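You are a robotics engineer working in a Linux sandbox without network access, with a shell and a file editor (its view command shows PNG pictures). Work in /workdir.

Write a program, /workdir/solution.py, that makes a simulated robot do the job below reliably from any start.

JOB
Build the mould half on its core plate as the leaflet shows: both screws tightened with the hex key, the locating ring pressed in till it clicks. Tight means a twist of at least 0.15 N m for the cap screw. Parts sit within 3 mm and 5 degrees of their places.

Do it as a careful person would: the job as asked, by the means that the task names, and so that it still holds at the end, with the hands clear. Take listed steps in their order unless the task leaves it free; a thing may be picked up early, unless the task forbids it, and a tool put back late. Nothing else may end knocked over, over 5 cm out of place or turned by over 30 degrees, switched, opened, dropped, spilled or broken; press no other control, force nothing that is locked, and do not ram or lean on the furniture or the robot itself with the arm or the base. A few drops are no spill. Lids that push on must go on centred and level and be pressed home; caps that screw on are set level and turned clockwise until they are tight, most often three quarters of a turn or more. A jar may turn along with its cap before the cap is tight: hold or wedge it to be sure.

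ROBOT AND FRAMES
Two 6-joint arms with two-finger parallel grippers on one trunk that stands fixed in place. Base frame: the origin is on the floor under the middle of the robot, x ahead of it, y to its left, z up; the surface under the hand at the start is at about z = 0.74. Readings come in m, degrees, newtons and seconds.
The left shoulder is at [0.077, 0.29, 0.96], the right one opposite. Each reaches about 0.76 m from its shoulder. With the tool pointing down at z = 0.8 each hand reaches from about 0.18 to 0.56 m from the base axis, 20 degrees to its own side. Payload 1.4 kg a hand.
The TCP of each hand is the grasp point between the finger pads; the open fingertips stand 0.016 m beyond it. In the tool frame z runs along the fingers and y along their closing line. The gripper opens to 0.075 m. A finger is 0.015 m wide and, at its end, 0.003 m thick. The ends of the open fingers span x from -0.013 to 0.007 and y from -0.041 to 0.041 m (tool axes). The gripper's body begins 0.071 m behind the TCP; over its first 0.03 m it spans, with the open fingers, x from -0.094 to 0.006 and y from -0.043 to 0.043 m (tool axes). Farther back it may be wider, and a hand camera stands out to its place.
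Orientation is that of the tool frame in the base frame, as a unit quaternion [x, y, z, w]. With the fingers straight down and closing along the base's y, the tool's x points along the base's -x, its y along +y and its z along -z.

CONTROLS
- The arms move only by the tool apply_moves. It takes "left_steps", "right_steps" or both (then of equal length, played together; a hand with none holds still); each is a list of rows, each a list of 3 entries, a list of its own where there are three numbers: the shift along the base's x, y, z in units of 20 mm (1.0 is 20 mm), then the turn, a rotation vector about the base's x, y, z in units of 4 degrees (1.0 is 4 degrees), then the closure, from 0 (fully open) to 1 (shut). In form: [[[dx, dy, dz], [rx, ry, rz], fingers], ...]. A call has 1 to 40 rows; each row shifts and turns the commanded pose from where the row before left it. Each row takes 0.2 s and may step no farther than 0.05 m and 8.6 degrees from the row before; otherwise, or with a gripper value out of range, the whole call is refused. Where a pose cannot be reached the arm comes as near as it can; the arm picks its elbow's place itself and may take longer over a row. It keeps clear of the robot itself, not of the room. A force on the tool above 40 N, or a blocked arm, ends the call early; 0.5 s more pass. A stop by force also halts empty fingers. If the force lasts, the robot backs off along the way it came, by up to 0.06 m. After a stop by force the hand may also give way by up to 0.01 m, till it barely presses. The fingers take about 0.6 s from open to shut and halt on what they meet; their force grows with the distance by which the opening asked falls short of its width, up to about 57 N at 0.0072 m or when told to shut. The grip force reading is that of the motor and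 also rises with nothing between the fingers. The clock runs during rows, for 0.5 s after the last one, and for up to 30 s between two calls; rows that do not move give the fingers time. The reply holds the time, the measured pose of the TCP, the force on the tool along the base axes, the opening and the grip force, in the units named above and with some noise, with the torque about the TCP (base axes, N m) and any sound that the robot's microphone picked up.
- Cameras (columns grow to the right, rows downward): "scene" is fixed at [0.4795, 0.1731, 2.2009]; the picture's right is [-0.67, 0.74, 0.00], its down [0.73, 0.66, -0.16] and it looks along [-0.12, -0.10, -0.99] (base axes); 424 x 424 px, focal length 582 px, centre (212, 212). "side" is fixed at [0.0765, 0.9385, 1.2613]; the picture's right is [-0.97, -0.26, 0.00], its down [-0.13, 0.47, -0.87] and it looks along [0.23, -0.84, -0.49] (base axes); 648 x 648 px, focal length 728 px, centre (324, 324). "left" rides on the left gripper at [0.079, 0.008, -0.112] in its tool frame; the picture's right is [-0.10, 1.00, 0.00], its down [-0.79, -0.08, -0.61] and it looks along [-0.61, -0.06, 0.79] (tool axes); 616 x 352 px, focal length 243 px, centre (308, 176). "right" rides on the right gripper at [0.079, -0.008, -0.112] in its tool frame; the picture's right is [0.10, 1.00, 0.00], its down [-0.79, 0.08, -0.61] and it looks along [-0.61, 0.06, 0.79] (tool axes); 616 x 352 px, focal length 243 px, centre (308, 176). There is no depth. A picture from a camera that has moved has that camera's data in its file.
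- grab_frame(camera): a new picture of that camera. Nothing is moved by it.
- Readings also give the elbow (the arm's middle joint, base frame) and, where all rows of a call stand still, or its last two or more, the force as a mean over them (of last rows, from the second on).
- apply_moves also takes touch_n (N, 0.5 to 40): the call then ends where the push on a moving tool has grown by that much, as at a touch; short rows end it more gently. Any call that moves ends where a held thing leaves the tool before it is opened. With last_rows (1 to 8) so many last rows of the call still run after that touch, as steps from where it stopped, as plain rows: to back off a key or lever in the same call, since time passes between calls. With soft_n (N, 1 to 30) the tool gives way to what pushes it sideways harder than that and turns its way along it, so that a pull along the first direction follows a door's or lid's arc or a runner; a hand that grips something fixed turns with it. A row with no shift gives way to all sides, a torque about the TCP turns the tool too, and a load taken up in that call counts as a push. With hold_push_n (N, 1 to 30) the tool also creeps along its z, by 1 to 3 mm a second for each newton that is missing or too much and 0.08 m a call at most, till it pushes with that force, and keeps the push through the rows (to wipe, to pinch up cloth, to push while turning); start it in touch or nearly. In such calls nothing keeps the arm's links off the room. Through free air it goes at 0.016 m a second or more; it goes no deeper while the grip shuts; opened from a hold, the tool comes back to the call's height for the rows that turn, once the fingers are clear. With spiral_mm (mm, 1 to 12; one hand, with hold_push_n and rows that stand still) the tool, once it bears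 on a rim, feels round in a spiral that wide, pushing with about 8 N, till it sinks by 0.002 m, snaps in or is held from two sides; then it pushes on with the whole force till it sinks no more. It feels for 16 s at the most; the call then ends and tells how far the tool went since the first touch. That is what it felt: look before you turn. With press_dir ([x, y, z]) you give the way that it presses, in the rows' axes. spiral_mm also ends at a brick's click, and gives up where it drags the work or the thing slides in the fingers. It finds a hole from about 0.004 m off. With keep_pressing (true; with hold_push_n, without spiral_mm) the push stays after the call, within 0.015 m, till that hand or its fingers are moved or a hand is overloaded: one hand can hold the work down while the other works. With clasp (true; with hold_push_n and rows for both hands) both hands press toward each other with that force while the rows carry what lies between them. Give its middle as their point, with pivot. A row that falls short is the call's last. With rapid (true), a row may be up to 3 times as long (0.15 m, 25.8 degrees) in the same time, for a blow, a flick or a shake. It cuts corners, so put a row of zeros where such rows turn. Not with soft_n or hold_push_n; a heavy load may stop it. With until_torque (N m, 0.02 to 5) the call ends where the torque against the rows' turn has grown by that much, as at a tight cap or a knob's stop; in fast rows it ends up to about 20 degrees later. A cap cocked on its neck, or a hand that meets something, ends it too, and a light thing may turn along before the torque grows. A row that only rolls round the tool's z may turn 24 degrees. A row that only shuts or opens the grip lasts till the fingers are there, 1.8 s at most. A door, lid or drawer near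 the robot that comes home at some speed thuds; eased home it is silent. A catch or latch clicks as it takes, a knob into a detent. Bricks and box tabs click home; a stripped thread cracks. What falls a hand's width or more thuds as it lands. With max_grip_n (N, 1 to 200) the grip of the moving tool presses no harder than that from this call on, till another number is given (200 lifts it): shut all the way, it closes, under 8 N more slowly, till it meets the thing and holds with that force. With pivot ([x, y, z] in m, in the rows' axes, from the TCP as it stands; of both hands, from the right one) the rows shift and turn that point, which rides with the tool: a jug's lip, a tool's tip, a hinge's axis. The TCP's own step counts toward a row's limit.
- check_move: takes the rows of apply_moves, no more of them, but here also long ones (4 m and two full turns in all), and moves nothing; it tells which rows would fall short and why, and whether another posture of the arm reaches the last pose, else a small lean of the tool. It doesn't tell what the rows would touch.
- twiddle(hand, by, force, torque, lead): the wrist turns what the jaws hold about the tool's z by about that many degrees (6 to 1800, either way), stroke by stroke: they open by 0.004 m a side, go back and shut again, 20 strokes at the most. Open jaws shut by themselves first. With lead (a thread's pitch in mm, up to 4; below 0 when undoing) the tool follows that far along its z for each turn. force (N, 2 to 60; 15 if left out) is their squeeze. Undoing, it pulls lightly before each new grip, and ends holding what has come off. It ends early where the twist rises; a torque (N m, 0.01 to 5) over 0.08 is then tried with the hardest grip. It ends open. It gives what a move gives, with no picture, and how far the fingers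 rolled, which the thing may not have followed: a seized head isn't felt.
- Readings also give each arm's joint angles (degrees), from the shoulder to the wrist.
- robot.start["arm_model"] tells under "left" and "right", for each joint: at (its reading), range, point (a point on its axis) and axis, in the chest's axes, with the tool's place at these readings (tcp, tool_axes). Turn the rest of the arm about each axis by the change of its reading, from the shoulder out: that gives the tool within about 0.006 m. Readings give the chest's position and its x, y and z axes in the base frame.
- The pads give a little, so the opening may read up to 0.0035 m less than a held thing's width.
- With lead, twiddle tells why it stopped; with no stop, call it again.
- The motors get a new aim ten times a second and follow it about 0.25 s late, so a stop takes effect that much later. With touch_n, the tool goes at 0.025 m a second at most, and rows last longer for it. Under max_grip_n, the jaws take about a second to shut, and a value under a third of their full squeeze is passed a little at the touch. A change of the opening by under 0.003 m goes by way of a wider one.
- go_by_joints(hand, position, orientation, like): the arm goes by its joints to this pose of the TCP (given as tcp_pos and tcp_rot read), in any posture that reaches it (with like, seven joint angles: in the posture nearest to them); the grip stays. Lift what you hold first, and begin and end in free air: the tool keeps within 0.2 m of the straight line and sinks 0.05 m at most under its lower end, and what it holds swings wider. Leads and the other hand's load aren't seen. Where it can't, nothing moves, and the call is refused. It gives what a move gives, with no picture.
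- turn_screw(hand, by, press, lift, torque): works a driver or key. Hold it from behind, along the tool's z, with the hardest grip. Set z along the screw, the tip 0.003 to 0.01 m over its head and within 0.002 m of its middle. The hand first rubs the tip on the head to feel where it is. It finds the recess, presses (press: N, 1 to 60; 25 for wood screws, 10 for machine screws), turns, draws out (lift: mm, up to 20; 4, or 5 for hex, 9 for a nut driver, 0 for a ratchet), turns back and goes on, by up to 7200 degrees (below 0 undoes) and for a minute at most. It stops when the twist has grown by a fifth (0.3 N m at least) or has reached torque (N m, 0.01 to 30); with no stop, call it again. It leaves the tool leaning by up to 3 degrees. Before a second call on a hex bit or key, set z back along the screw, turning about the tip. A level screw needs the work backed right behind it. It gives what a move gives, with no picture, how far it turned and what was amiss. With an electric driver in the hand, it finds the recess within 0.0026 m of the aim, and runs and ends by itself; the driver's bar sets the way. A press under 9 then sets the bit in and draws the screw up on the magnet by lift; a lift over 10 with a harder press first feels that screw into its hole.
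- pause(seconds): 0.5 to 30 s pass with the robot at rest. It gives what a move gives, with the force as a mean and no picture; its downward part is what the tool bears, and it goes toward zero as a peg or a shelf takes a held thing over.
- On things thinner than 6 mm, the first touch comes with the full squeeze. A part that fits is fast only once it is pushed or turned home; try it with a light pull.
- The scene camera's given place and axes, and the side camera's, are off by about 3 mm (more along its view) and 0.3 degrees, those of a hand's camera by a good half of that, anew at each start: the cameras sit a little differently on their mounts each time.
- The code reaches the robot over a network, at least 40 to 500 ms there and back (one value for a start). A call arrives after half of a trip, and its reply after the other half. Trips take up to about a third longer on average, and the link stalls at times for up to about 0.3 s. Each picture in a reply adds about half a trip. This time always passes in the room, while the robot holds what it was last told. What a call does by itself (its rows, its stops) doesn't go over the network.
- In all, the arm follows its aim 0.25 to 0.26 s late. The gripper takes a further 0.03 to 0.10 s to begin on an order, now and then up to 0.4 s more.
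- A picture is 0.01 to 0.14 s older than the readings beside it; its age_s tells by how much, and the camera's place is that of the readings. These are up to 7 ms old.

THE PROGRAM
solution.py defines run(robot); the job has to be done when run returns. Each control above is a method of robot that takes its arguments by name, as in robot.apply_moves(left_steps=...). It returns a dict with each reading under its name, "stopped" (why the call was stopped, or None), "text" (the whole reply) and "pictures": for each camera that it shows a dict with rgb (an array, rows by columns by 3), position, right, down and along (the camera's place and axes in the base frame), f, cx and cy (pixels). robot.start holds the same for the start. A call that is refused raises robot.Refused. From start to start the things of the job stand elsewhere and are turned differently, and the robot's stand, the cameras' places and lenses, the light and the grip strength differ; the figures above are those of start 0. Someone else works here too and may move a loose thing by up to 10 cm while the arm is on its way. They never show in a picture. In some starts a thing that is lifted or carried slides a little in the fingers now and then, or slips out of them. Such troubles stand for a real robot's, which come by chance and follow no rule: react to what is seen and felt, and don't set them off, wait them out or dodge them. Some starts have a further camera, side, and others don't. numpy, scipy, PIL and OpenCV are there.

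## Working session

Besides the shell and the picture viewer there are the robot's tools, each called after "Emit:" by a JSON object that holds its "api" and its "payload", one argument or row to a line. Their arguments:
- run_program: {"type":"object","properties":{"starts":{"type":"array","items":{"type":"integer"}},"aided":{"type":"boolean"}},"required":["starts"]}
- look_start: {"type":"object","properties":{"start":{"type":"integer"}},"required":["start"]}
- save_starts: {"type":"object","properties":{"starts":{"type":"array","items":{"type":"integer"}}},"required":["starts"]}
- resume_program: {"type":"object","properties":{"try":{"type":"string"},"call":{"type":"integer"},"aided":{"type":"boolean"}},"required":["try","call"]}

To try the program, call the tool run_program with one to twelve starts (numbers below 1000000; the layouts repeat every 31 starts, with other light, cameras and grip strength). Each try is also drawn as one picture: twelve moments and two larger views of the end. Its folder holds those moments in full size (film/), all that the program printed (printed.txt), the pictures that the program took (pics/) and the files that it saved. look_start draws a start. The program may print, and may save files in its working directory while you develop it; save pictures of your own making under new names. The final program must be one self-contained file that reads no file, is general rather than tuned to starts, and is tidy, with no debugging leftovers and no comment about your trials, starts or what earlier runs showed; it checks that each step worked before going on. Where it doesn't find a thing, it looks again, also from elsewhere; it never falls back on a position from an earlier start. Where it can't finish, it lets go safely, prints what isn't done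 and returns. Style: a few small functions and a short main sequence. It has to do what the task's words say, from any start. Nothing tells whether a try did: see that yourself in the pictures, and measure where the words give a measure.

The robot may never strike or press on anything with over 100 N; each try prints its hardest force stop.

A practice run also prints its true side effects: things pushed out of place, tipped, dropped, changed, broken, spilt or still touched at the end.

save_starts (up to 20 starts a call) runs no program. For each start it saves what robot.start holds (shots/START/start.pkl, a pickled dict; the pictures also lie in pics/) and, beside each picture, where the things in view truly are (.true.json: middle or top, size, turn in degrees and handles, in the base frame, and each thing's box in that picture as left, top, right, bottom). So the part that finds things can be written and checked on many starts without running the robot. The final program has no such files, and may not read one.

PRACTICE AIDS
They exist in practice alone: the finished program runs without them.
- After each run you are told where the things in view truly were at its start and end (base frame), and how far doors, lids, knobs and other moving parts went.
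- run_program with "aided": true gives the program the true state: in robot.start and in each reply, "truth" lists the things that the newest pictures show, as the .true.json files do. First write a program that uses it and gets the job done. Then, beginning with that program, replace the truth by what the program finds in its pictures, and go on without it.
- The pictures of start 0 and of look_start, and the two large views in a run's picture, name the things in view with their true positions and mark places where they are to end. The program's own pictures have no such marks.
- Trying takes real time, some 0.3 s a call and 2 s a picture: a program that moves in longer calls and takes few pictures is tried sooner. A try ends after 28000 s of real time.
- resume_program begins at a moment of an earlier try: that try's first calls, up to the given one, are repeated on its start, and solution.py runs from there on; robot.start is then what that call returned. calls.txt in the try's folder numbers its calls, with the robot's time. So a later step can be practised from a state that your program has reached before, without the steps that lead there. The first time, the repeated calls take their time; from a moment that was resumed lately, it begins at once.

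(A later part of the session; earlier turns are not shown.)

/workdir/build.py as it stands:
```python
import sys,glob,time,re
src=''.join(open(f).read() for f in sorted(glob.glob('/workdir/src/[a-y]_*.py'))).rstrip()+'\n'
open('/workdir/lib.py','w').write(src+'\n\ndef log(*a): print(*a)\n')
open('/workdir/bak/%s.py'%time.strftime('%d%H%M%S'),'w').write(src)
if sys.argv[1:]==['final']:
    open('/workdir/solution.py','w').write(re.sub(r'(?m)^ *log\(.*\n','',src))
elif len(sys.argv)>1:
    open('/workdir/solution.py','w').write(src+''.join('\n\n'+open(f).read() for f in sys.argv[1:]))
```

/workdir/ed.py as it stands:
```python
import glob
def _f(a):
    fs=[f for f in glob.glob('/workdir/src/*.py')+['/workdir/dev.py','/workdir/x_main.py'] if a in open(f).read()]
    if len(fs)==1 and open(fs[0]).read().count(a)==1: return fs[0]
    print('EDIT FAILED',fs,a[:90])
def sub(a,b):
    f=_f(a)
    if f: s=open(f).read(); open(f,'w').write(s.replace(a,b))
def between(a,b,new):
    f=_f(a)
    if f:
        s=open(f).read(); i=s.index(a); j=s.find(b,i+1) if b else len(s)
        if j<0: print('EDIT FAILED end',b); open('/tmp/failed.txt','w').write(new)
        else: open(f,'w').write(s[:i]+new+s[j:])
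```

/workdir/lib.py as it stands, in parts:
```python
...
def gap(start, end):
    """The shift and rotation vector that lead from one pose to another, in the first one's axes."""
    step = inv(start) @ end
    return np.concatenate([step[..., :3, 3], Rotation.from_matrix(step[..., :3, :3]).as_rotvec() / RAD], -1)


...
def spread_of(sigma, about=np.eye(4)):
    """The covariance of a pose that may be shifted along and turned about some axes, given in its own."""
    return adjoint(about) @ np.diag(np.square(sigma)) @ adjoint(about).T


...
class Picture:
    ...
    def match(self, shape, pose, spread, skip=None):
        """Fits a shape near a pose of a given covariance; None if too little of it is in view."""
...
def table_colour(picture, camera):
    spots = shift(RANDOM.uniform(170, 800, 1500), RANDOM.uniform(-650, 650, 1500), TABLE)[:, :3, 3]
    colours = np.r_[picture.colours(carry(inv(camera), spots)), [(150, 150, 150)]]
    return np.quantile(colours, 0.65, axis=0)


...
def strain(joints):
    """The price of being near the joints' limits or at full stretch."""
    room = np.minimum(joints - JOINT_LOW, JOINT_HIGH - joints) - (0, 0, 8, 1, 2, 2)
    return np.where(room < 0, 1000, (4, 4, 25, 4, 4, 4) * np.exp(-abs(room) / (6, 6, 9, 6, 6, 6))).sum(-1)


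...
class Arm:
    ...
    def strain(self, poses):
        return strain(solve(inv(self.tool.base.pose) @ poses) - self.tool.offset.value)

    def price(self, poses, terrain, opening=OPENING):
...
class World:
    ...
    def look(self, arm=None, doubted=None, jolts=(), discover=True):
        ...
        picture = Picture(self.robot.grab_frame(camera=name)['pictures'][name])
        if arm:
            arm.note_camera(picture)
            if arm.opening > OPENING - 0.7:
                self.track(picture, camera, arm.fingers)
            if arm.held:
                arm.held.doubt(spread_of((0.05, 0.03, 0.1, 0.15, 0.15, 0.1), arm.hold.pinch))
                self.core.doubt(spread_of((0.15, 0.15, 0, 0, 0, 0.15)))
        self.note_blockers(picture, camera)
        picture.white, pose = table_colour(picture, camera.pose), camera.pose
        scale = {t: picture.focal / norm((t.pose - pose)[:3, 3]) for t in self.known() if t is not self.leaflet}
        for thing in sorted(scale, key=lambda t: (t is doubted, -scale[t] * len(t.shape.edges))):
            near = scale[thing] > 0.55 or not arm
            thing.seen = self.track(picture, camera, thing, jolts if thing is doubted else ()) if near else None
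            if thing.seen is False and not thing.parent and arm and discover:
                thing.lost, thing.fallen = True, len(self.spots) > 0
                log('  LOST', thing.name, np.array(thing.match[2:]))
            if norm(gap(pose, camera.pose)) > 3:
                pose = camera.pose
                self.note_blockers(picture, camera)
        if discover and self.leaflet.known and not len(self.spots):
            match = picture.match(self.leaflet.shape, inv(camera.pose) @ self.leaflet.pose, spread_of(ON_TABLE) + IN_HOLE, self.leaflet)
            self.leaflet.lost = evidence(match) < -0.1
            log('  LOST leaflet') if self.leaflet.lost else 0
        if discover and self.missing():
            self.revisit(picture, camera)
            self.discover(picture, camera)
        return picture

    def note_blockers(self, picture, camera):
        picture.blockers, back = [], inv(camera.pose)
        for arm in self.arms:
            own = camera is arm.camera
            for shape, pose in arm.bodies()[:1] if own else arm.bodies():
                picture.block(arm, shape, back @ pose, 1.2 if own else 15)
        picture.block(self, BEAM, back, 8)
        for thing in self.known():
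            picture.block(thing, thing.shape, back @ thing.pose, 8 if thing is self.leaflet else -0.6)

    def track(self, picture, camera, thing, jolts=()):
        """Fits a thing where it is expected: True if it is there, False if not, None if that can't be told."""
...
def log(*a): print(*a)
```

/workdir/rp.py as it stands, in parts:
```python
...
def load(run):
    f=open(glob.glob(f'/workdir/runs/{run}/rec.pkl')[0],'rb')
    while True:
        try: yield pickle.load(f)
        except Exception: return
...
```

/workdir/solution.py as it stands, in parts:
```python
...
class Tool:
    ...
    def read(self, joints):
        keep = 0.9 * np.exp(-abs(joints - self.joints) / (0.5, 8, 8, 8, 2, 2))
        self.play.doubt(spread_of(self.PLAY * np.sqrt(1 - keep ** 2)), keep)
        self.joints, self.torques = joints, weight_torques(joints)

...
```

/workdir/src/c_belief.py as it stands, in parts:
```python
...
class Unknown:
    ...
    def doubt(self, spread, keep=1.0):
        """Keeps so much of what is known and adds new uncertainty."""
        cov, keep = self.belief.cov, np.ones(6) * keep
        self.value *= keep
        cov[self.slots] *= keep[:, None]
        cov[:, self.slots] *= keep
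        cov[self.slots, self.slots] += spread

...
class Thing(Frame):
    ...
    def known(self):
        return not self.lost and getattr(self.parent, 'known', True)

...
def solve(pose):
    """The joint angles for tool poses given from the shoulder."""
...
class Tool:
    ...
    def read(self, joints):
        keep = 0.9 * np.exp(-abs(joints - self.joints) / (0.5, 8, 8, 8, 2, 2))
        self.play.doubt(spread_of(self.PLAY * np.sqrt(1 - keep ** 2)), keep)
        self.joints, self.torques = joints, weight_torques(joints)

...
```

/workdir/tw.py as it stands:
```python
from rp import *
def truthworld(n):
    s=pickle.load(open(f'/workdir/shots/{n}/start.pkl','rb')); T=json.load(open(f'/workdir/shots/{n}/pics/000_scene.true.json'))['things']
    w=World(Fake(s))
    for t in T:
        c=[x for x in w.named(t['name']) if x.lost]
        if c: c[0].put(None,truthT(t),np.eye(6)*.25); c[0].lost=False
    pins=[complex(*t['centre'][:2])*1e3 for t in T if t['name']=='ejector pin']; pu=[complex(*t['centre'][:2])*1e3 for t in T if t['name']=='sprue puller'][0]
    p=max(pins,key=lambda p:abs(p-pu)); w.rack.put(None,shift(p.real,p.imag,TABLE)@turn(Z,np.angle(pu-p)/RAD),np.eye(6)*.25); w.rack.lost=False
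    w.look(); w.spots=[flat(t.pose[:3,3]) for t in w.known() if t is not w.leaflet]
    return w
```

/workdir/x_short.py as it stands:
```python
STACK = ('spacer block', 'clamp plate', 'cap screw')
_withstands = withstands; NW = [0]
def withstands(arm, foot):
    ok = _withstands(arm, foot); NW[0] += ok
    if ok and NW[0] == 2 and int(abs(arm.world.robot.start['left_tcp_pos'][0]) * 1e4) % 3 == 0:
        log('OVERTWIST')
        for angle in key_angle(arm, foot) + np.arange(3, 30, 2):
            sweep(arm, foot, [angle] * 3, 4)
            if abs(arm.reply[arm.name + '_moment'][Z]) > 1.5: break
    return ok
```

```bash
cd /workdir; python - <<'EOF'
from ed import *
sub("""        return strain(solve(inv(self.tool.base.pose) @ poses) - self.tool.offset.value)
""","""        read = solve(inv(self.tool.base.pose) @ poses) - self.tool.offset.value
        return np.maximum(strain(read), np.minimum(strain(solve(inv(self.tool.shoulder) @ poses)), 40))
""")
sub("""        self.play.doubt(spread_of(self.PLAY * np.sqrt(1 - keep ** 2)), keep)
""","""        stretch = np.exp((22 - joints[2]) / 12) * np.array([0, 1, -2, 1, 0, 0]) * np.sqrt(1 - keep[2] ** 2)
        self.play.doubt(spread_of(self.PLAY * np.sqrt(1 - keep ** 2)) + np.outer(stretch, stretch), keep)
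""")
between("""        self.note_blockers(picture, camera)
        picture.white, pose = table_colour""","""        if discover and self.leaflet.known""","""        self.note_blockers(picture, camera)
        picture.white = table_colour(picture, camera.pose)
        absent = self.track_all(picture, camera, doubted, jolts)
        if arm and len(absent) > 1 + sum(thing.seen is True for thing in self.known() if not thing.parent):
            log('  BEWILDERED', len(absent))
            arm.tool.offset.doubt(spread_of((1, 0.5, 0.5, 2.5, 2.5, 2.5)))
            absent = self.track_all(picture, camera, doubted, jolts)
        for thing in absent if arm and discover else ():
            thing.lost, thing.fallen = True, len(self.spots) > 0
            log('  LOST', thing.name, np.array(thing.match[2:]))
""")
sub("""    def note_blockers(self, picture, camera):
""","""    def track_all(self, picture, camera, doubted, jolts):
        \"\"\"Fits the things in view, the plainest first; gives the loose ones that are not where they were.\"\"\"
        pose = camera.pose
        scale = {t: picture.focal / norm((t.pose - pose)[:3, 3]) * (t is not self.leaflet) for t in self.known()}
        for thing in sorted(scale, key=lambda t: (t is doubted, -scale[t] * len(t.shape.edges))):
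            near = scale[thing] > (0 if camera is self.overhead else 0.55)
            thing.seen = self.track(picture, camera, thing, jolts if thing is doubted else ()) if near else None
            if norm(gap(pose, camera.pose)) > 3:
                pose = camera.pose
                self.note_blockers(picture, camera)
        return [thing for thing in scale if thing.seen is False and not thing.parent]

    def note_blockers(self, picture, camera):
""")
EOF
echo "STACK = ('spacer block', 'clamp plate', 'cap screw')" > x_short.py
python build.py;  (python rb.py 010_start14 010_start7 011_start23 > /tmp/a1 & python rb.py 011_start10 011_start29 011_start6 011_start4 > /tmp/a2; wait); cat /tmp/a1 /tmp/a2; cat sm.sh sm2.sh; sh sm.sh >/dev/null; sh sm2.sh
```

```text
start14 sup 0.79 low 2/83 surprise 4.4 max 38 err [ 0.8 -1.8] [1.2 1. ]
start7 sup 0.82 low 1/70 surprise 3.1 max 14 err [-0.5  0.6] [2.1 0.9]
start23 sup 0.88 low 0/76 surprise 2.3 max 11 err [-5.4  1.5] [0.7 0.7]
start10 sup 0.87 low 0/66 surprise 1.5 max 5 err [0.8 1.5] [0.3 1.2]
start29 sup 0.85 low 0/68 surprise 2.6 max 8 err [ 1.9 -6.1] [0.6 0.9]
start6 sup 0.83 low 0/50 surprise 2.0 max 10 err [-4.  -4.5] [0.4 1.1]
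start4 sup 0.87 low 0/51 surprise 3.0 max 12 err [0.5 6.7] [1.4 0.7]
python build.py; (python smoke.py $(seq 0 15) > /tmp/s1 2>&1 & python smoke.py $(seq 16 30) > /tmp/s2 2>&1; wait); cat /tmp/s1 /tmp/s2 | grep -v "^[0-9]* \[\] calls.*\] \[\] False" | cut -c1-200 | head -30; cat /tmp/s1 /tmp/s2 | wc -l
cat /tmp/s1 /tmp/s2 | sed "s/'//g; s/ \[\]//g; s/ False//" | sed -E 's/(\.[0-9])[0-9]+/\1/g'| cut -c1-170
0 calls 500 relays 0 [r45x0w16, 66, 126]
1 calls 501 relays 0 [r52x0w16, 126, 126]
2 calls 515 relays 1 [r30x0w16, 126, 186]
3 calls 518 relays 1 [r58x0w16, 126, 126] (1, (3, [fetch, take, take, travel]))
4 calls 502 relays 0 [r30x0w16, 186, 66]
5 calls 501 relays 0 [r45x0w16, 126, 126]
6 calls 542 relays 2 [r20x0w16, l64x0w16, 126, 126] [(shove, 19, 2000.6, 1.7)]
7 calls 500 relays 0 [r38x0w16, 126, 126]
8 calls 518 relays 1 [r30x0w16, 186, 66] [(  route, 7, 2025.5)]
9 calls 498 relays 0 [r30x0w16, 126, 126]
10 calls 532 relays 2 [r58x0w16, 126, 66]
11 calls 520 relays 0 [r30x0w16, 126, r58x0w16, 126]
12 calls 534 relays 1 [r38x0w70, r52x0w16, 126, r58x0w16, 66]
13 calls 502 relays 0 [r30x0w16, 126, 186]
14 calls 497 relays 0 [r38x0w16, 126, 186]
15 calls 519 relays 1 [r30x0w16, 126, 126]
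16 calls 506 relays 0 [r30x0w16, 186, 186]
17 calls 522 relays 1 [r20x0w70, r64x0w16, 126, 126]
18 calls 532 relays 1 [r30x0w70, r45x0w16, 66, r58x0w16, 66]
19 calls 500 relays 0 [r30x0w16, 126, 66]
20 calls 552 relays 2 [r38x0w16, 126, r52x0w16, 66]
21 calls 518 relays 1 [r38x0w16, 66, 126]
22 calls 523 relays 1 [r30x0w16, 186, 186]
23 calls 513 relays 0 [r52x0w16, 66, r58x0w16, 66]
24 calls 536 relays 2 [r58x0w16, 126, 126]
25 calls 523 relays 1 [r30x0w16, 186, 186]
26 calls 504 relays 0 [r58x0w16, 66, 126] [(shove, 19, 1017.7, 2.1)]
27 calls 501 relays 0 [r30x0w16, 186, 126]
28 calls 522 relays 1 [r20x0w16, l58x0w16, 126, 126]
29 [no arm can bring the return spring to its place, Not done: fitting the return spring, fitting the r] calls 130 relays 0
30 calls 502 relays 0 [r30x0w16, 126, 126]
```

```bash
cd /workdir; cat smoke.py; V=1 python smoke.py 29 | tail -12 | cut -c1-200; python - <<'EOF'
import json
for t in json.load(open([f for f in __import__('glob').glob('/workdir/shots/29/pics/*scene*.true.json')][0])):
    print(t['name'],t['centre'],t.get('yaw'))
EOF
```

```text
"""kinematic smoke test: perfect arm, no pictures"""
from tw import *
import traceback
class Refused(Exception): pass
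class Kin:
    Refused=Refused
    def __init__(s,w):
        s.w=w; s.start=w.robot.start; s.o=dict(s.start); s.P={a.name:a.tool.shoulder@links(a.aim)[-1] for a in w.arms}; s.t=s.n=s.pics=s.turns=0; s.worst=0; s.low=9999
    def apply_moves(s,**kw):
        s.n+=1; s.o['stopped']=None; s.o['text']=''; s.o['heard']='click'
        for a in s.w.arms:
            rows=kw.get(a.name+'_steps')
            if rows:
                assert len(rows)<=40; P=s.P[a.name]; s.t+=.5+.2*len(rows)
                for d,r,c in rows:
                    if norm(d)*20>50 or norm(r)*4>8.6: raise Refused('row too long %.0f %.1f %s'%(norm(d)*20,norm(r)*4,[f.name for f in traceback.extract_stack()[-5:-1]]))
                    P[:3,3]+=np.multiply(d,20); P[:3,:3]=Rotation.from_rotvec(np.multiply(r,4*RAD)).as_matrix()@P[:3,:3]
                    q=solve(inv(a.tool.shoulder)@P); over=np.maximum(JOINT_LOW+(0,0,2,0,0,0)-q,q-JOINT_HIGH)
                    if over.max()>s.worst: s.worst=over.max(); s.where=(over.argmax(),[f.name for f in traceback.extract_stack()[-6:-2]])
                s.o[a.name+'_tcp_pos']=P[:3,3]/1e3; s.o[a.name+'_tcp_rot']=Rotation.from_matrix(P[:3,:3]).as_quat()
                s.o[a.name+'_gripper_width']=(G[0].width-1 if c==1 else (1-c)*75)/1e3
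        if 'until_torque' in kw:
            s.turns+=1
            if s.turns%6==5: s.o['stopped']='torque'; s.o['left_moment']=s.o['right_moment']=[0,0,.5]
            else: s.o['left_moment']=s.o['right_moment']=[0,0,0]
        s.o['time']=s.t
        return dict(s.o)
G=[None]; _take=lib.take
def take(arm,thing,grip,*a): G[0]=grip; return _take(arm,thing,grip,*a)
_dn=lib.shove
def dn(w,p):
    if not _dn(w,p): return False
    d=[l for l in L if l[0]=='shove'][-1][4]; p.local=shift(*d*(1-13/norm(d)))@p.local; p.lost=False; return True
lib.shove=dn
lib.is_in=lambda *a:True
lib.land=lambda arm,foot: arm.follow(arm.straight(foot@inv(arm.held.local),3))
lib.take=take; L=[]; lib.log=lambda *a:L.append(a)
for n in map(int,sys.argv[1:]) if sys.argv[1:] else range(31):
    w=truthworld(n); w.spots=np.array(w.spots); L.clear()
    for t in w.missing():
        if t is not w.leaflet: t.put(None,table_stops(w,t,w.terrain(),t.rests(False))[0],np.eye(6)); t.lost=False
    w.robot=r=Kin(w)
    def look(arm=None,*a,**k):
        r.pics+=1
        for t in w.things: t.seen=True; t.lost=t.lost and t is w.leaflet; t.match=Match(np.zeros(6),None,1,1,0)
    w.look=look; lib.World=lambda r:w; t0=time.time()
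    import io,contextlib; b=io.StringIO()
    with contextlib.redirect_stdout(b): run(r)
    print(n,[x[:50] for x in dict.fromkeys(b.getvalue().split('\n')) if x and 'is built' not in x],'calls',r.n+r.pics,'relays',sum('RELAY' in str(l[-1]) for l in L),[l[3] if l[0]=='stroke' else l[2][0]+l[3].replace(' ','')[4:] for l in L if l[0]=='stroke' or l[:2]==('plan','hex key')],[l[:4] for l in L if l[0] in('  route','  PRICE','shove')][:3],r.worst>1 and (round(r.worst),r.where),flush=True)
    if os.environ.get('V'):
        for l in L:
            if l[0] in ('plan','shove','  route','  PRICE'): print(*l)
plan ejector pin right tilt 30 x 0 w 12 price 6.2 take 0.8 use 5.4 
plan ejector pin right tilt 38 x 0 w 12 price 6.5 take 1.2 use 5.3 
plan ejector plate left tilt 30 x 0 w 56 price 17.5 take 0.8 use 6.9 RELAY [478.13 136.69 740.  ]
plan ejector plate right tilt 45 x 0 w 56 price 8.8 take 1.8 use 6.9 
plan spacer block left tilt 52 x 0 w 24 price 10.0 take 2.9 use 7.2 
plan spacer block left tilt 64 x 0 w 24 price 18.3 take 4.1 use 6.0 
plan clamp plate right tilt 52 x 0 w 56 price 9.8 take 3.2 use 6.5 
plan cap screw right tilt 45 x 0 w 12 price 4.5 take 1.7 use 2.4 
plan cap screw right tilt 38 x 0 w 12 price 2.5 take 1.2 use 1.3 
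plan hex key right tilt 30 x 0 w 70 price 39.5 take 2.9 use 23.5 RELAY [ 591.07 -364.84  746.01]
plan hex key right tilt 58 x 0 w 16 price 26.2 take 2.8 use 23.5 
plan locating ring left tilt 52 x 0 w 36 price 7.0 take 2.7 use 2.9 Traceback (most recent call last):
  File "<stdin>", line 3, in <module>
TypeError: string indices must be integers, not 'str'
```

```bash
cd /workdir; V=1 python smoke.py 29 29 29 29 29 29 | grep -E "^29|spring" | cut -c1-150; python - <<'EOF'
from tw import *
w=truthworld(29)
for t in w.things:
    if not t.parent: print(t.name,t.known,t.pose[:2,3].round())
EOF
```

```text
29 [] calls 550 relays 3 ['r30x0w70', 'r58x0w16', 66, 126] [] False
plan return spring right tilt 45 x 0 w 19 price 4.9 take 2.5 use 2.4 
plan return spring left tilt 52 x 0 w 19 price 13.1 take 2.2 use 5.4 
29 [] calls 550 relays 3 ['r30x0w70', 'r58x0w16', 66, 126] [] False
plan return spring right tilt 45 x 0 w 19 price 4.9 take 2.5 use 2.4 
plan return spring left tilt 52 x 0 w 19 price 13.1 take 2.2 use 5.4 
29 [] calls 550 relays 3 ['r30x0w70', 'r58x0w16', 66, 126] [] False
plan return spring right tilt 45 x 0 w 19 price 4.9 take 2.5 use 2.4 
plan return spring left tilt 52 x 0 w 19 price 13.1 take 2.2 use 5.4 
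29 [] calls 550 relays 3 ['r30x0w70', 'r58x0w16', 66, 126] [] False
plan return spring right tilt 45 x 0 w 19 price 4.9 take 2.5 use 2.4 
plan return spring left tilt 52 x 0 w 19 price 13.1 take 2.2 use 5.4 
29 [] calls 548 relays 3 ['r30x0w70', 'r58x0w16', 66, 126] [] False
plan return spring right tilt 45 x 0 w 19 price 4.9 take 2.5 use 2.4 
plan return spring left tilt 52 x 0 w 19 price 13.1 take 2.2 use 5.4 
29 [] calls 550 relays 3 ['r30x0w70', 'r58x0w16', 66, 126] [] False
plan return spring right tilt 45 x 0 w 19 price 4.9 take 2.5 use 2.4 
plan return spring left tilt 52 x 0 w 19 price 13.1 take 2.2 use 5.4 
  found leaflet  [721.45 -31.16 738.  ] 1.0 None
  found spacer block  [692.3 331.8 740. ] 1.0 [0.95 1.   0.81]
  found return spring  [555.7  391.66 740.  ] 1.0 [0.91 1.   0.03]
leaflet True [721. -31.]
core plate True [592. -78.]
rack True [ 528. -231.]
clamp plate True [400. -50.]
pin retainer True [472. 137.]
ejector plate True [597. 237.]
support plate True [346. 178.]
spacer block True [489. -39.]
spacer block True [692. 332.]
locating ring False [0. 0.]
core insert True [ 491. -155.]
core insert True [ 483. -482.]
core insert True [ 634. -488.]
core insert True [333.  40.]
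return spring True [562.  98.]
return spring True [556. 392.]
```

```bash
cd /workdir; python build.py dev.py x_main.py; python -c "import ast;ast.parse(open('solution.py').read())"
```

```text
(no output)
```

Emit:
{"api": "run_program", "payload": {
  "starts": [29,10,23,20,6,18,26,12,16,25,28,4],
  "aided": true
}}

```text
start 29: the program ran to its end; ended at 2824 s after 1310 calls; force stops 0; side effects: none; picture: runs/014_start29/film.png
truly, at the start (base frame, m): core plate middle [0.592, -0.078, 0.787], turned 82.0 degrees; support plate middle [0.346, 0.178, 0.745], turned -108.0 degrees; pin retainer middle [0.472, 0.137, 0.746], turned -82.0 degrees; ejector plate middle [0.597, 0.237, 0.744], turned -24.0 degrees; clamp plate middle [0.4, -0.05, 0.746], turned -91.0 degrees; core insert middle [0.491, -0.155, 0.751], turned -150.0 degrees; ejector pin middle [0.528, -0.231, 0.78], turned -84.0 degrees; core insert middle [0.483, -0.482, 0.751], turned 162.0 degrees; ejector pin middle [0.533, -0.275, 0.78], turned -84.0 degrees; core insert middle [0.634, -0.488, 0.751], turned -111.0 degrees; ejector pin middle [0.538, -0.32, 0.78], turned -84.0 degrees; core insert middle [0.333, 0.04, 0.751], turned -24.0 degrees; ejector pin middle [0.543, -0.365, 0.78], turned -84.0 degrees; sprue puller middle [0.548, -0.41, 0.774], turned -84.0 degrees; return spring middle [0.562, 0.098, 0.753], turned 30.0 degrees; spacer block middle [0.489, -0.039, 0.771], turned 175.0 degrees
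truly, at the end (base frame, m): core plate middle [0.592, -0.078, 0.787], turned 79.0 degrees; support plate middle [0.592, -0.077, 0.769], turned -101.0 degrees; pin retainer middle [0.592, -0.078, 0.806], turned 79.0 degrees; ejector plate middle [0.592, -0.077, 0.816], turned 79.0 degrees; clamp plate middle [0.592, -0.078, 0.832], turned -101.0 degrees; core insert middle [0.611, -0.064, 0.752], turned -56.0 degrees; ejector pin middle [0.579, -0.058, 0.777], turned -10.0 degrees; core insert middle [0.573, -0.091, 0.752], turned 97.0 degrees; ejector pin middle [0.611, -0.064, 0.777], turned -24.0 degrees; ejector pin middle [0.573, -0.091, 0.777], turned -40.0 degrees; core insert middle [0.58, -0.058, 0.752], turned -124.0 degrees; ejector pin middle [0.605, -0.097, 0.777], turned -86.0 degrees; sprue puller middle [0.592, -0.078, 0.783], turned -11.0 degrees; return spring middle [0.583, -0.123, 0.787], turned 33.0 degrees; spacer block middle [0.578, -0.15, 0.795], turned 79.0 degrees; return spring middle [0.6, -0.032, 0.787], turned 169.0 degrees

start 10: the program ran to its end; ended at 2343 s after 945 calls; force stops 0; side effects: none; picture: runs/014_start10/film.png
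truly, at the start (base frame, m): core plate middle [0.56, -0.034, 0.787], turned -74.0 degrees; support plate middle [0.334, 0.222, 0.745], turned 94.0 degrees; pin retainer middle [0.641, 0.417, 0.746], turned 160.0 degrees; ejector plate middle [0.544, 0.177, 0.744], turned 125.0 degrees; clamp plate middle [0.425, 0.008, 0.746], turned -102.0 degrees; core insert middle [0.388, -0.126, 0.751], turned 157.0 degrees; ejector pin middle [0.532, -0.195, 0.78], turned -103.0 degrees; core insert middle [0.343, -0.212, 0.751], turned -100.0 degrees; ejector pin middle [0.522, -0.239, 0.78], turned -103.0 degrees; core insert middle [0.39, -0.259, 0.751], turned 178.0 degrees; ejector pin middle [0.511, -0.282, 0.78], turned -103.0 degrees; core insert middle [0.504, -0.436, 0.751], turned 161.0 degrees; ejector pin middle [0.501, -0.326, 0.78], turned -103.0 degrees; sprue puller middle [0.491, -0.37, 0.774], turned -103.0 degrees; return spring middle [0.431, 0.343, 0.753], turned -115.0 degrees; spacer block middle [0.418, 0.255, 0.771], turned 77.0 degrees
truly, at the end (base frame, m): core plate middle [0.56, -0.034, 0.787], turned -74.0 degrees; support plate middle [0.56, -0.034, 0.769], turned 106.0 degrees; pin retainer middle [0.56, -0.034, 0.806], turned 106.0 degrees; ejector plate middle [0.56, -0.034, 0.816], turned 106.0 degrees; clamp plate middle [0.56, -0.035, 0.832], turned -74.0 degrees; core insert middle [0.549, -0.055, 0.752], turned -166.0 degrees; ejector pin middle [0.58, -0.046, 0.777], turned -120.0 degrees; core insert middle [0.58, -0.046, 0.752], turned -103.0 degrees; ejector pin middle [0.55, -0.055, 0.777], turned -105.0 degrees; core insert middle [0.571, -0.014, 0.752], turned 171.0 degrees; ejector pin middle [0.57, -0.014, 0.777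], turned -134.0 degrees; core insert middle [0.54, -0.022, 0.752], turned 174.0 degrees; ejector pin middle [0.54, -0.022, 0.777], turned -86.0 degrees; sprue puller middle [0.56, -0.035, 0.783], turned -119.0 degrees; return spring middle [0.573, -0.079, 0.787], turned -102.0 degrees; spacer block middle [0.581, -0.105, 0.795], turned -74.0 degrees

start 23: the program ran to its end; ended at 2332 s after 1160 calls; force stops 0; side effects: none; picture: runs/014_start23/film.png
truly, at the start (base frame, m): core plate middle [0.566, 0.059, 0.787], turned -68.0 degrees; support plate middle [0.397, 0.25, 0.745], turned -90.0 degrees; pin retainer middle [0.422, 0.053, 0.746], turned 65.0 degrees; ejector plate middle [0.764, 0.32, 0.744], turned -169.0 degrees; clamp plate middle [0.32, 0.204, 0.746], turned -94.0 degrees; core insert middle [0.352, -0.21, 0.751], turned 133.0 degrees; ejector pin middle [0.454, -0.168, 0.78], turned -83.0 degrees; core insert middle [0.385, -0.077, 0.751], turned 78.0 degrees; ejector pin middle [0.459, -0.213, 0.78], turned -83.0 degrees; core insert middle [0.405, -0.163, 0.751], turned 1.0 degrees; ejector pin middle [0.464, -0.257, 0.78], turned -83.0 degrees; core insert middle [0.349, -0.264, 0.751], turned -173.0 degrees; ejector pin middle [0.469, -0.302, 0.78], turned -83.0 degrees; sprue puller middle [0.474, -0.347, 0.774], turned -83.0 degrees; return spring middle [0.578, 0.29, 0.753], turned -99.0 degrees; spacer block middle [0.482, 0.305, 0.771], turned 39.0 degrees
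truly, at the end (base frame, m): core plate middle [0.563, 0.061, 0.787], turned -75.0 degrees; support plate middle [0.563, 0.061, 0.769], turned -75.0 degrees; pin retainer middle [0.563, 0.061, 0.806], turned 105.0 degrees; ejector plate middle [0.563, 0.061, 0.816], turned 105.0 degrees; clamp plate middle [0.563, 0.061, 0.832], turned -75.0 degrees; core insert middle [0.552, 0.04, 0.752], turned 168.0 degrees; ejector pin middle [0.583, 0.049, 0.777], turned -64.0 degrees; core insert middle [0.544, 0.073, 0.752], turned 108.0 degrees; ejector pin middle [0.552, 0.041, 0.777], turned -132.0 degrees; core insert middle [0.575, 0.082, 0.752], turned -1.0 degrees; ejector pin middle [0.575, 0.082, 0.777], turned -121.0 degrees; core insert middle [0.583, 0.049, 0.752], turned -144.0 degrees; ejector pin middle [0.543, 0.073, 0.777], turned 14.0 degrees; sprue puller middle [0.563, 0.061, 0.783], turned -120.0 degrees; return spring middle [0.551, 0.105, 0.787], turned -119.0 degrees; spacer block middle [0.544, 0.133, 0.795], turned -75.0 degrees

start 20: the program ran to its end; ended at 2539 s after 1231 calls; force stops 0; side effects: none; picture: runs/014_start20/film.png
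truly, at the start (base frame, m): core plate middle [0.544, -0.034, 0.787], turned -102.0 degrees; support plate middle [0.407, 0.154, 0.745], turned 21.0 degrees; pin retainer middle [0.389, 0.285, 0.746], turned 169.0 degrees; ejector plate middle [0.556, 0.223, 0.744], turned 126.0 degrees; clamp plate middle [0.4, -0.054, 0.746], turned 109.0 degrees; core insert middle [0.317, -0.479, 0.751], turned -13.0 degrees; ejector pin middle [0.506, -0.22, 0.78], turned -93.0 degrees; core insert middle [0.779, -0.278, 0.751], turned -177.0 degrees; ejector pin middle [0.503, -0.265, 0.78], turned -93.0 degrees; core insert middle [0.381, -0.197, 0.751], turned 95.0 degrees; ejector pin middle [0.5, -0.31, 0.78], turned -93.0 degrees; core insert middle [0.347, -0.275, 0.751], turned 138.0 degrees; ejector pin middle [0.498, -0.355, 0.78], turned -93.0 degrees; sprue puller middle [0.495, -0.4, 0.774], turned -93.0 degrees; return spring middle [0.316, 0.025, 0.753], turned 7.0 degrees; spacer block middle [0.679, 0.398, 0.771], turned 57.0 degrees
truly, at the end (base frame, m): core plate middle [0.55, -0.017, 0.787], turned -127.0 degrees; support plate middle [0.55, -0.017, 0.769], turned 53.0 degrees; pin retainer middle [0.55, -0.017, 0.806], turned -127.0 degrees; ejector plate middle [0.55, -0.017, 0.816], turned 53.0 degrees; clamp plate middle [0.549, -0.017, 0.832], turned 53.0 degrees; core insert middle [0.573, -0.013, 0.752], turned -23.0 degrees; ejector pin middle [0.547, 0.006, 0.777], turned -141.0 degrees; core insert middle [0.547, 0.006, 0.752], turned 142.0 degrees; ejector pin middle [0.573, -0.013, 0.777], turned -140.0 degrees; core insert middle [0.552, -0.04, 0.752], turned 32.0 degrees; ejector pin middle [0.527, -0.021, 0.777], turned -37.0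 degrees; core insert middle [0.527, -0.021, 0.752], turned -117.0 degrees; ejector pin middle [0.552, -0.04, 0.777], turned -21.0 degrees; sprue puller middle [0.55, -0.017, 0.783], turned -121.0 degrees; return spring middle [0.578, 0.019, 0.787], turned -68.0 degrees; spacer block middle [0.505, -0.076, 0.795], turned 53.0 degrees

start 6: the program ran to its end; ended at 2043 s after 1009 calls; force stops 0; side effects: none; picture: runs/014_start6/film.png
truly, at the start (base frame, m): core plate middle [0.546, 0.168, 0.787], turned -13.0 degrees; support plate middle [0.386, 0.354, 0.745], turned -38.0 degrees; pin retainer middle [0.514, 0.352, 0.746], turned -75.0 degrees; ejector plate middle [0.614, 0.314, 0.744], turned -81.0 degrees; clamp plate middle [0.368, 0.106, 0.746], turned -92.0 degrees; core insert middle [0.324, -0.071, 0.751], turned -52.0 degrees; ejector pin middle [0.536, -0.035, 0.78], turned -122.0 degrees; core insert middle [0.333, -0.218, 0.751], turned -179.0 degrees; ejector pin middle [0.512, -0.073, 0.78], turned -122.0 degrees; core insert middle [0.596, -0.293, 0.751], turned 27.0 degrees; ejector pin middle [0.488, -0.111, 0.78], turned -122.0 degrees; core insert middle [0.453, -0.326, 0.751], turned -159.0 degrees; ejector pin middle [0.464, -0.149, 0.78], turned -122.0 degrees; sprue puller middle [0.44, -0.187, 0.774], turned -122.0 degrees; return spring middle [0.66, 0.479, 0.753], turned -6.0 degrees; spacer block middle [0.391, 0.534, 0.771], turned 29.0 degrees
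truly, at the end (base frame, m): core plate middle [0.546, 0.168, 0.787], turned -12.0 degrees; support plate middle [0.545, 0.167, 0.769], turned -12.0 degrees; pin retainer middle [0.546, 0.168, 0.806], turned -13.0 degrees; ejector plate middle [0.545, 0.168, 0.816], turned -13.0 degrees; clamp plate middle [0.546, 0.168, 0.832], turned -13.0 degrees; core insert middle [0.566, 0.179, 0.752], turned 15.0 degrees; ejector pin middle [0.566, 0.18, 0.777], turned -117.0 degrees; ejector pin middle [0.559, 0.148, 0.777], turned -73.0 degrees; core insert middle [0.526, 0.156, 0.752], turned 54.0 degrees; ejector pin middle [0.533, 0.187, 0.777], turned -48.0 degrees; core insert middle [0.559, 0.148, 0.752], turned -170.0 degrees; ejector pin middle [0.526, 0.156, 0.777], turned -133.0 degrees; sprue puller middle [0.546, 0.167, 0.783], turned -46.0 degrees; return spring middle [0.591, 0.157, 0.787], turned -35.0 degrees; spacer block middle [0.474, 0.184, 0.795], turned -13.0 degrees; return spring middle [0.502, 0.178, 0.787], turned 29.0 degrees

start 18: the program ran to its end; ended at 2927 s after 1401 calls; force stops 1, the hardest at 40 N; side effects: mh key is still touched; picture: runs/014_start18/film.png
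truly, at the start (base frame, m): core plate middle [0.538, 0.079, 0.787], turned -81.0 degrees; support plate middle [0.342, 0.176, 0.745], turned 41.0 degrees; pin retainer middle [0.428, 0.447, 0.746], turned 49.0 degrees; ejector plate middle [0.595, 0.379, 0.744], turned 173.0 degrees; clamp plate middle [0.364, 0.015, 0.746], turned -12.0 degrees; core insert middle [0.542, -0.071, 0.751], turned -107.0 degrees; ejector pin middle [0.526, -0.15, 0.78], turned -89.0 degrees; core insert middle [0.435, -0.345, 0.751], turned -10.0 degrees; ejector pin middle [0.527, -0.195, 0.78], turned -89.0 degrees; core insert middle [0.337, -0.161, 0.751], turned -142.0 degrees; ejector pin middle [0.527, -0.24, 0.78], turned -89.0 degrees; core insert middle [0.428, -0.066, 0.751], turned 55.0 degrees; ejector pin middle [0.527, -0.285, 0.78], turned -89.0 degrees; sprue puller middle [0.528, -0.33, 0.774], turned -89.0 degrees; return spring middle [0.706, 0.477, 0.753], turned 45.0 degrees; spacer block middle [0.475, 0.332, 0.771], turned 79.0 degrees
truly, at the end (base frame, m): core plate middle [0.537, 0.078, 0.787], turned -80.0 degrees; support plate middle [0.537, 0.078, 0.769], turned -80.0 degrees; pin retainer middle [0.537, 0.078, 0.806], turned -80.0 degrees; ejector plate middle [0.537, 0.078, 0.816], turned 100.0 degrees; clamp plate middle [0.537, 0.078, 0.832], turned -80.0 degrees; core insert middle [0.555, 0.064, 0.752], turned -140.0 degrees; ejector pin middle [0.555, 0.064, 0.777], turned -116.0 degrees; core insert middle [0.55, 0.098, 0.752], turned 1.0 degrees; ejector pin middle [0.524, 0.058, 0.777], turned -21.0 degrees; core insert middle [0.518, 0.092, 0.752], turned 0.0 degrees; ejector pin middle [0.55, 0.097, 0.777], turned -112.0 degrees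; core insert middle [0.524, 0.059, 0.752], turned 75.0 degrees; ejector pin middle [0.518, 0.092, 0.777], turned 10.0 degrees; sprue puller middle [0.537, 0.078, 0.783], turned -109.0 degrees; return spring middle [0.545, 0.033, 0.787], turned -29.0 degrees; spacer block middle [0.549, 0.005, 0.795], turned -80.0 degrees

start 26: the program ran to its end; ended at 3087 s after 1401 calls; force stops 0; side effects: mh ring is still touched; picture: runs/014_start26/film.png
truly, at the start (base frame, m): core plate middle [0.51, 0.018, 0.787], turned 3.0 degrees; support plate middle [0.389, 0.353, 0.745], turned 90.0 degrees; pin retainer middle [0.467, 0.143, 0.746], turned -34.0 degrees; ejector plate middle [0.589, 0.166, 0.744], turned -106.0 degrees; clamp plate middle [0.337, 0.107, 0.746], turned -88.0 degrees; core insert middle [0.383, -0.289, 0.751], turned -122.0 degrees; ejector pin middle [0.52, -0.255, 0.78], turned -69.0 degrees; core insert middle [0.46, -0.261, 0.751], turned -172.0 degrees; ejector pin middle [0.536, -0.297, 0.78], turned -69.0 degrees; core insert middle [0.51, -0.077, 0.751], turned 148.0 degrees; core insert middle [0.411, -0.386, 0.751], turned 96.0 degrees; ejector pin middle [0.569, -0.381, 0.78], turned -69.0 degrees; sprue puller middle [0.585, -0.423, 0.774], turned -69.0 degrees; return spring middle [0.571, 0.375, 0.753], turned 98.0 degrees; spacer block middle [0.479, 0.268, 0.771], turned 133.0 degrees; return spring middle [0.452, 0.377, 0.753], turned -74.0 degrees
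truly, at the end (base frame, m): core plate middle [0.5, -0.006, 0.787], turned -22.0 degrees; support plate middle [0.5, -0.005, 0.769], turned -22.0 degrees; pin retainer middle [0.499, -0.005, 0.806], turned -22.0 degrees; ejector plate middle [0.5, -0.005, 0.816], turned -22.0 degrees; clamp plate middle [0.499, -0.005, 0.832], turned 157.0 degrees; core insert middle [0.49, 0.016, 0.752], turned 85.0 degrees; ejector pin middle [0.521, 0.003, 0.777], turned -127.0 degrees; core insert middle [0.51, -0.027, 0.752], turned 99.0 degrees; ejector pin middle [0.509, -0.026, 0.777], turned -99.0 degrees; core insert middle [0.478, -0.014, 0.752], turned 86.0 degrees; core insert middle [0.522, 0.003, 0.752], turned -179.0 degrees; ejector pin middle [0.478, -0.013, 0.777], turned -83.0 degrees; sprue puller middle [0.499, -0.005, 0.783], turned -79.0 degrees; return spring middle [0.542, -0.022, 0.787], turned 30.0 degrees; spacer block middle [0.568, -0.034, 0.795], turned 158.0 degrees; return spring middle [0.458, 0.012, 0.787], turned -52.0 degrees

start 12: the program ran to its end; ended at 2997 s after 1401 calls; force stops 0; side effects: mh key is still touched; picture: runs/014_start12/film.png
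truly, at the start (base frame, m): core plate middle [0.509, 0.072, 0.787], turned -97.0 degrees; support plate middle [0.392, 0.268, 0.745], turned 0.0 degrees; pin retainer middle [0.344, 0.377, 0.746], turned -108.0 degrees; ejector plate middle [0.573, 0.429, 0.744], turned -129.0 degrees; clamp plate middle [0.398, 0.077, 0.746], turned -97.0 degrees; core insert middle [0.553, -0.374, 0.751], turned -57.0 degrees; ejector pin middle [0.579, -0.103, 0.78], turned -95.0 degrees; core insert middle [0.482, -0.188, 0.751], turned 165.0 degrees; ejector pin middle [0.575, -0.148, 0.78], turned -95.0 degrees; core insert middle [0.387, -0.171, 0.751], turned 74.0 degrees; ejector pin middle [0.571, -0.192, 0.78], turned -95.0 degrees; core insert middle [0.5, -0.393, 0.751], turned 164.0 degrees; ejector pin middle [0.567, -0.237, 0.78], turned -95.0 degrees; sprue puller middle [0.563, -0.282, 0.774], turned -95.0 degrees; return spring middle [0.327, -0.025, 0.753], turned 35.0 degrees; spacer block middle [0.531, 0.268, 0.771], turned 133.0 degrees
truly, at the end (base frame, m): core plate middle [0.507, 0.073, 0.787], turned -101.0 degrees; support plate middle [0.507, 0.074, 0.769], turned -101.0 degrees; pin retainer middle [0.507, 0.073, 0.806], turned 79.0 degrees; ejector plate middle [0.507, 0.074, 0.816], turned 79.0 degrees; clamp plate middle [0.507, 0.074, 0.832], turned 79.0 degrees; core insert middle [0.488, 0.059, 0.752], turned -127.0 degrees; ejector pin middle [0.495, 0.093, 0.777], turned -88.0 degrees; core insert middle [0.526, 0.087, 0.752], turned -77.0 degrees; ejector pin middle [0.526, 0.087, 0.777], turned -87.0 degrees; core insert middle [0.495, 0.093, 0.752], turned 154.0 degrees; ejector pin middle [0.489, 0.059, 0.777], turned -70.0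 degrees; core insert middle [0.519, 0.054, 0.752], turned -81.0 degrees; ejector pin middle [0.52, 0.054, 0.777], turned -88.0 degrees; sprue puller middle [0.507, 0.073, 0.783], turned -43.0 degrees; return spring middle [0.516, 0.118, 0.787], turned -29.0 degrees; spacer block middle [0.493, 0.0, 0.795], turned 79.0 degrees

start 16: the program ran to its end; ended at 3584 s after 1401 calls; force stops 0; side effects: mh key is still touched; picture: runs/014_start16/film.png
truly, at the start (base frame, m): core plate middle [0.404, -0.314, 0.787], turned 135.0 degrees; support plate middle [0.388, -0.104, 0.745], turned -48.0 degrees; pin retainer middle [0.656, -0.046, 0.746], turned 147.0 degrees; ejector plate middle [0.49, -0.198, 0.744], turned 53.0 degrees; clamp plate middle [0.284, -0.217, 0.746], turned 36.0 degrees; core insert middle [0.057, -0.634, 0.751], turned -166.0 degrees; ejector pin middle [0.277, -0.427, 0.78], turned -134.0 degrees; core insert middle [-0.06, -0.536, 0.751], turned 137.0 degrees; ejector pin middle [0.246, -0.46, 0.78], turned -134.0 degrees; core insert middle [0.143, -0.484, 0.751], turned 82.0 degrees; ejector pin middle [0.215, -0.492, 0.78], turned -134.0 degrees; core insert middle [0.297, -0.679, 0.751], turned -48.0 degrees; ejector pin middle [0.184, -0.525, 0.78], turned -134.0 degrees; sprue puller middle [0.152, -0.557, 0.774], turned -134.0 degrees; return spring middle [0.587, -0.094, 0.753], turned -167.0 degrees; spacer block middle [0.704, -0.223, 0.771], turned 20.0 degrees
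truly, at the end (base frame, m): core plate middle [0.419, -0.291, 0.787], turned 111.0 degrees; support plate middle [0.419, -0.291, 0.769], turned -69.0 degrees; pin retainer middle [0.419, -0.291, 0.806], turned 111.0 degrees; ejector plate middle [0.419, -0.291, 0.816], turned -69.0 degrees; clamp plate middle [0.418, -0.291, 0.832], turned -69.0 degrees; core insert middle [0.397, -0.281, 0.752], turned 160.0 degrees; ejector pin middle [0.44, -0.301, 0.777], turned 110.0 degrees; core insert middle [0.44, -0.301, 0.752], turned -103.0 degrees; ejector pin middle [0.41, -0.313, 0.777], turned -147.0 degrees; core insert middle [0.427, -0.269, 0.752], turned -123.0 degrees; ejector pin middle [0.428, -0.27, 0.777], turned -146.0 degrees; core insert middle [0.41, -0.312, 0.752], turned -64.0 degrees; ejector pin middle [0.398, -0.281, 0.777], turned -158.0 degrees; sprue puller middle [0.419, -0.291, 0.783], turned -111.0 degrees; spacer block middle [0.392, -0.222, 0.795], turned -69.0 degrees; return spring middle [0.435, -0.334, 0.787], turned -87.0 degrees

start 25: the program ran to its end; ended at 2335 s after 969 calls; force stops 0; side effects: none; picture: runs/014_start25/film.png
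truly, at the start (base frame, m): core plate middle [0.358, -0.095, 0.787], turned -98.0 degrees; support plate middle [0.243, 0.408, 0.745], turned -79.0 degrees; pin retainer middle [0.34, 0.198, 0.746], turned -89.0 degrees; ejector plate middle [0.461, 0.15, 0.744], turned 68.0 degrees; clamp plate middle [0.232, -0.08, 0.746], turned -86.0 degrees; core insert middle [0.215, -0.231, 0.751], turned 161.0 degrees; ejector pin middle [0.38, -0.239, 0.78], turned -84.0 degrees; core insert middle [0.264, -0.396, 0.751], turned 157.0 degrees; ejector pin middle [0.385, -0.284, 0.78], turned -84.0 degrees; core insert middle [0.256, -0.294, 0.751], turned 26.0 degrees; ejector pin middle [0.39, -0.329, 0.78], turned -84.0 degrees; core insert middle [0.187, -0.408, 0.751], turned -127.0 degrees; ejector pin middle [0.394, -0.374, 0.78], turned -84.0 degrees; sprue puller middle [0.399, -0.418, 0.774], turned -84.0 degrees; return spring middle [0.37, 0.309, 0.753], turned -160.0 degrees; spacer block middle [0.459, 0.347, 0.771], turned -5.0 degrees
truly, at the end (base frame, m): core plate middle [0.379, -0.079, 0.787], turned -141.0 degrees; support plate middle [0.379, -0.079, 0.769], turned -141.0 degrees; pin retainer middle [0.379, -0.079, 0.806], turned -141.0 degrees; ejector plate middle [0.379, -0.079, 0.816], turned -141.0 degrees; clamp plate middle [0.379, -0.079, 0.832], turned -141.0 degrees; core insert middle [0.356, -0.077, 0.752], turned -149.0 degrees; ejector pin middle [0.382, -0.055, 0.777], turned -108.0 degrees; core insert middle [0.376, -0.102, 0.752], turned 133.0 degrees; ejector pin middle [0.402, -0.08, 0.777], turned 70.0 degrees; core insert middle [0.382, -0.055, 0.752], turned 80.0 degrees; ejector pin middle [0.356, -0.077, 0.777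], turned 52.0 degrees; core insert middle [0.402, -0.08, 0.752], turned 158.0 degrees; ejector pin middle [0.376, -0.102, 0.777], turned 52.0 degrees; sprue puller middle [0.379, -0.079, 0.783], turned 95.0 degrees; return spring middle [0.344, -0.107, 0.787], turned -12.0 degrees; spacer block middle [0.321, -0.125, 0.795], turned -141.0 degrees

start 28: the program ran to its end; ended at 2325 s after 1060 calls; force stops 0; side effects: none; picture: runs/014_start28/film.png
truly, at the start (base frame, m): core plate middle [0.464, 0.061, 0.787], turned 71.0 degrees; support plate middle [0.549, 0.557, 0.745], turned 133.0 degrees; pin retainer middle [0.477, 0.266, 0.746], turned 92.0 degrees; ejector plate middle [0.655, 0.407, 0.744], turned -9.0 degrees; clamp plate middle [0.317, 0.262, 0.746], turned -68.0 degrees; core insert middle [0.27, -0.291, 0.751], turned 130.0 degrees; ejector pin middle [0.498, -0.073, 0.78], turned -97.0 degrees; core insert middle [0.69, -0.311, 0.751], turned -142.0 degrees; ejector pin middle [0.493, -0.118, 0.78], turned -97.0 degrees; core insert middle [0.373, -0.094, 0.751], turned -106.0 degrees; ejector pin middle [0.487, -0.163, 0.78], turned -97.0 degrees; core insert middle [0.29, -0.069, 0.751], turned 153.0 degrees; ejector pin middle [0.482, -0.207, 0.78], turned -97.0 degrees; sprue puller middle [0.476, -0.252, 0.774], turned -97.0 degrees; return spring middle [0.295, 0.439, 0.753], turned 48.0 degrees; spacer block middle [0.587, 0.195, 0.771], turned 162.0 degrees
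truly, at the end (base frame, m): core plate middle [0.461, 0.073, 0.787], turned 51.0 degrees; support plate middle [0.461, 0.074, 0.769], turned 51.0 degrees; pin retainer middle [0.461, 0.073, 0.806], turned 51.0 degrees; ejector plate middle [0.461, 0.073, 0.816], turned -129.0 degrees; clamp plate middle [0.461, 0.073, 0.832], turned 51.0 degrees; core insert middle [0.463, 0.05, 0.752], turned -66.0 degrees; ejector pin middle [0.484, 0.076, 0.777], turned -48.0 degrees; core insert middle [0.484, 0.077, 0.752], turned -156.0 degrees; ejector pin middle [0.438, 0.07, 0.777], turned -24.0 degrees; ejector pin middle [0.463, 0.05, 0.777], turned -39.0 degrees; sprue puller middle [0.461, 0.073, 0.783], turned -51.0 degrees; return spring middle [0.489, 0.109, 0.787], turned 175.0 degrees; spacer block middle [0.414, 0.016, 0.795], turned 51.0 degrees; return spring middle [0.432, 0.037, 0.787], turned -159.0 degrees; spacer block middle [0.507, 0.131, 0.795], turned 51.0 degrees; cap screw middle [0.507, 0.131, 0.801], turned -180.0 degrees

start 4: the program ran to its end; ended at 2086 s after 865 calls; force stops 0; side effects: none; picture: runs/014_start4/film.png
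truly, at the start (base frame, m): core plate middle [0.414, 0.01, 0.787], turned -110.0 degrees; support plate middle [0.262, 0.319, 0.745], turned 95.0 degrees; pin retainer middle [0.385, 0.289, 0.746], turned 57.0 degrees; ejector plate middle [0.541, 0.335, 0.744], turned 164.0 degrees; clamp plate middle [0.258, 0.057, 0.746], turned -80.0 degrees; core insert middle [0.311, -0.127, 0.751], turned -83.0 degrees; ejector pin middle [0.482, -0.166, 0.78], turned -90.0 degrees; core insert middle [0.331, -0.212, 0.751], turned 108.0 degrees; ejector pin middle [0.482, -0.211, 0.78], turned -90.0 degrees; core insert middle [0.393, -0.31, 0.751], turned -105.0 degrees; ejector pin middle [0.482, -0.256, 0.78], turned -90.0 degrees; core insert middle [0.411, -0.362, 0.751], turned 135.0 degrees; ejector pin middle [0.482, -0.301, 0.78], turned -90.0 degrees; sprue puller middle [0.482, -0.346, 0.774], turned -90.0 degrees; return spring middle [0.27, 0.413, 0.753], turned 30.0 degrees; spacer block middle [0.552, 0.141, 0.771], turned -120.0 degrees
truly, at the end (base frame, m): core plate middle [0.402, 0.018, 0.787], turned -132.0 degrees; support plate middle [0.402, 0.018, 0.769], turned 48.0 degrees; pin retainer middle [0.402, 0.018, 0.806], turned 48.0 degrees; ejector plate middle [0.402, 0.018, 0.816], turned 48.0 degrees; clamp plate middle [0.402, 0.018, 0.832], turned 48.0 degrees; core insert middle [0.401, 0.042, 0.752], turned -7.0 degrees; ejector pin middle [0.401, 0.041, 0.777], turned -87.0 degrees; core insert middle [0.425, 0.02, 0.752], turned 0.0 degrees; ejector pin middle [0.425, 0.02, 0.777], turned -43.0 degrees; core insert middle [0.378, 0.016, 0.752], turned 51.0 degrees; ejector pin middle [0.378, 0.016, 0.777], turned -73.0 degrees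; core insert middle [0.402, -0.005, 0.752], turned 132.0 degrees; ejector pin middle [0.402, -0.005, 0.777], turned -88.0 degrees; sprue puller middle [0.402, 0.018, 0.783], turned -86.0 degrees; return spring middle [0.432, 0.053, 0.787], turned -141.0 degrees; spacer block middle [0.353, -0.037, 0.795], turned 48.0 degrees
```

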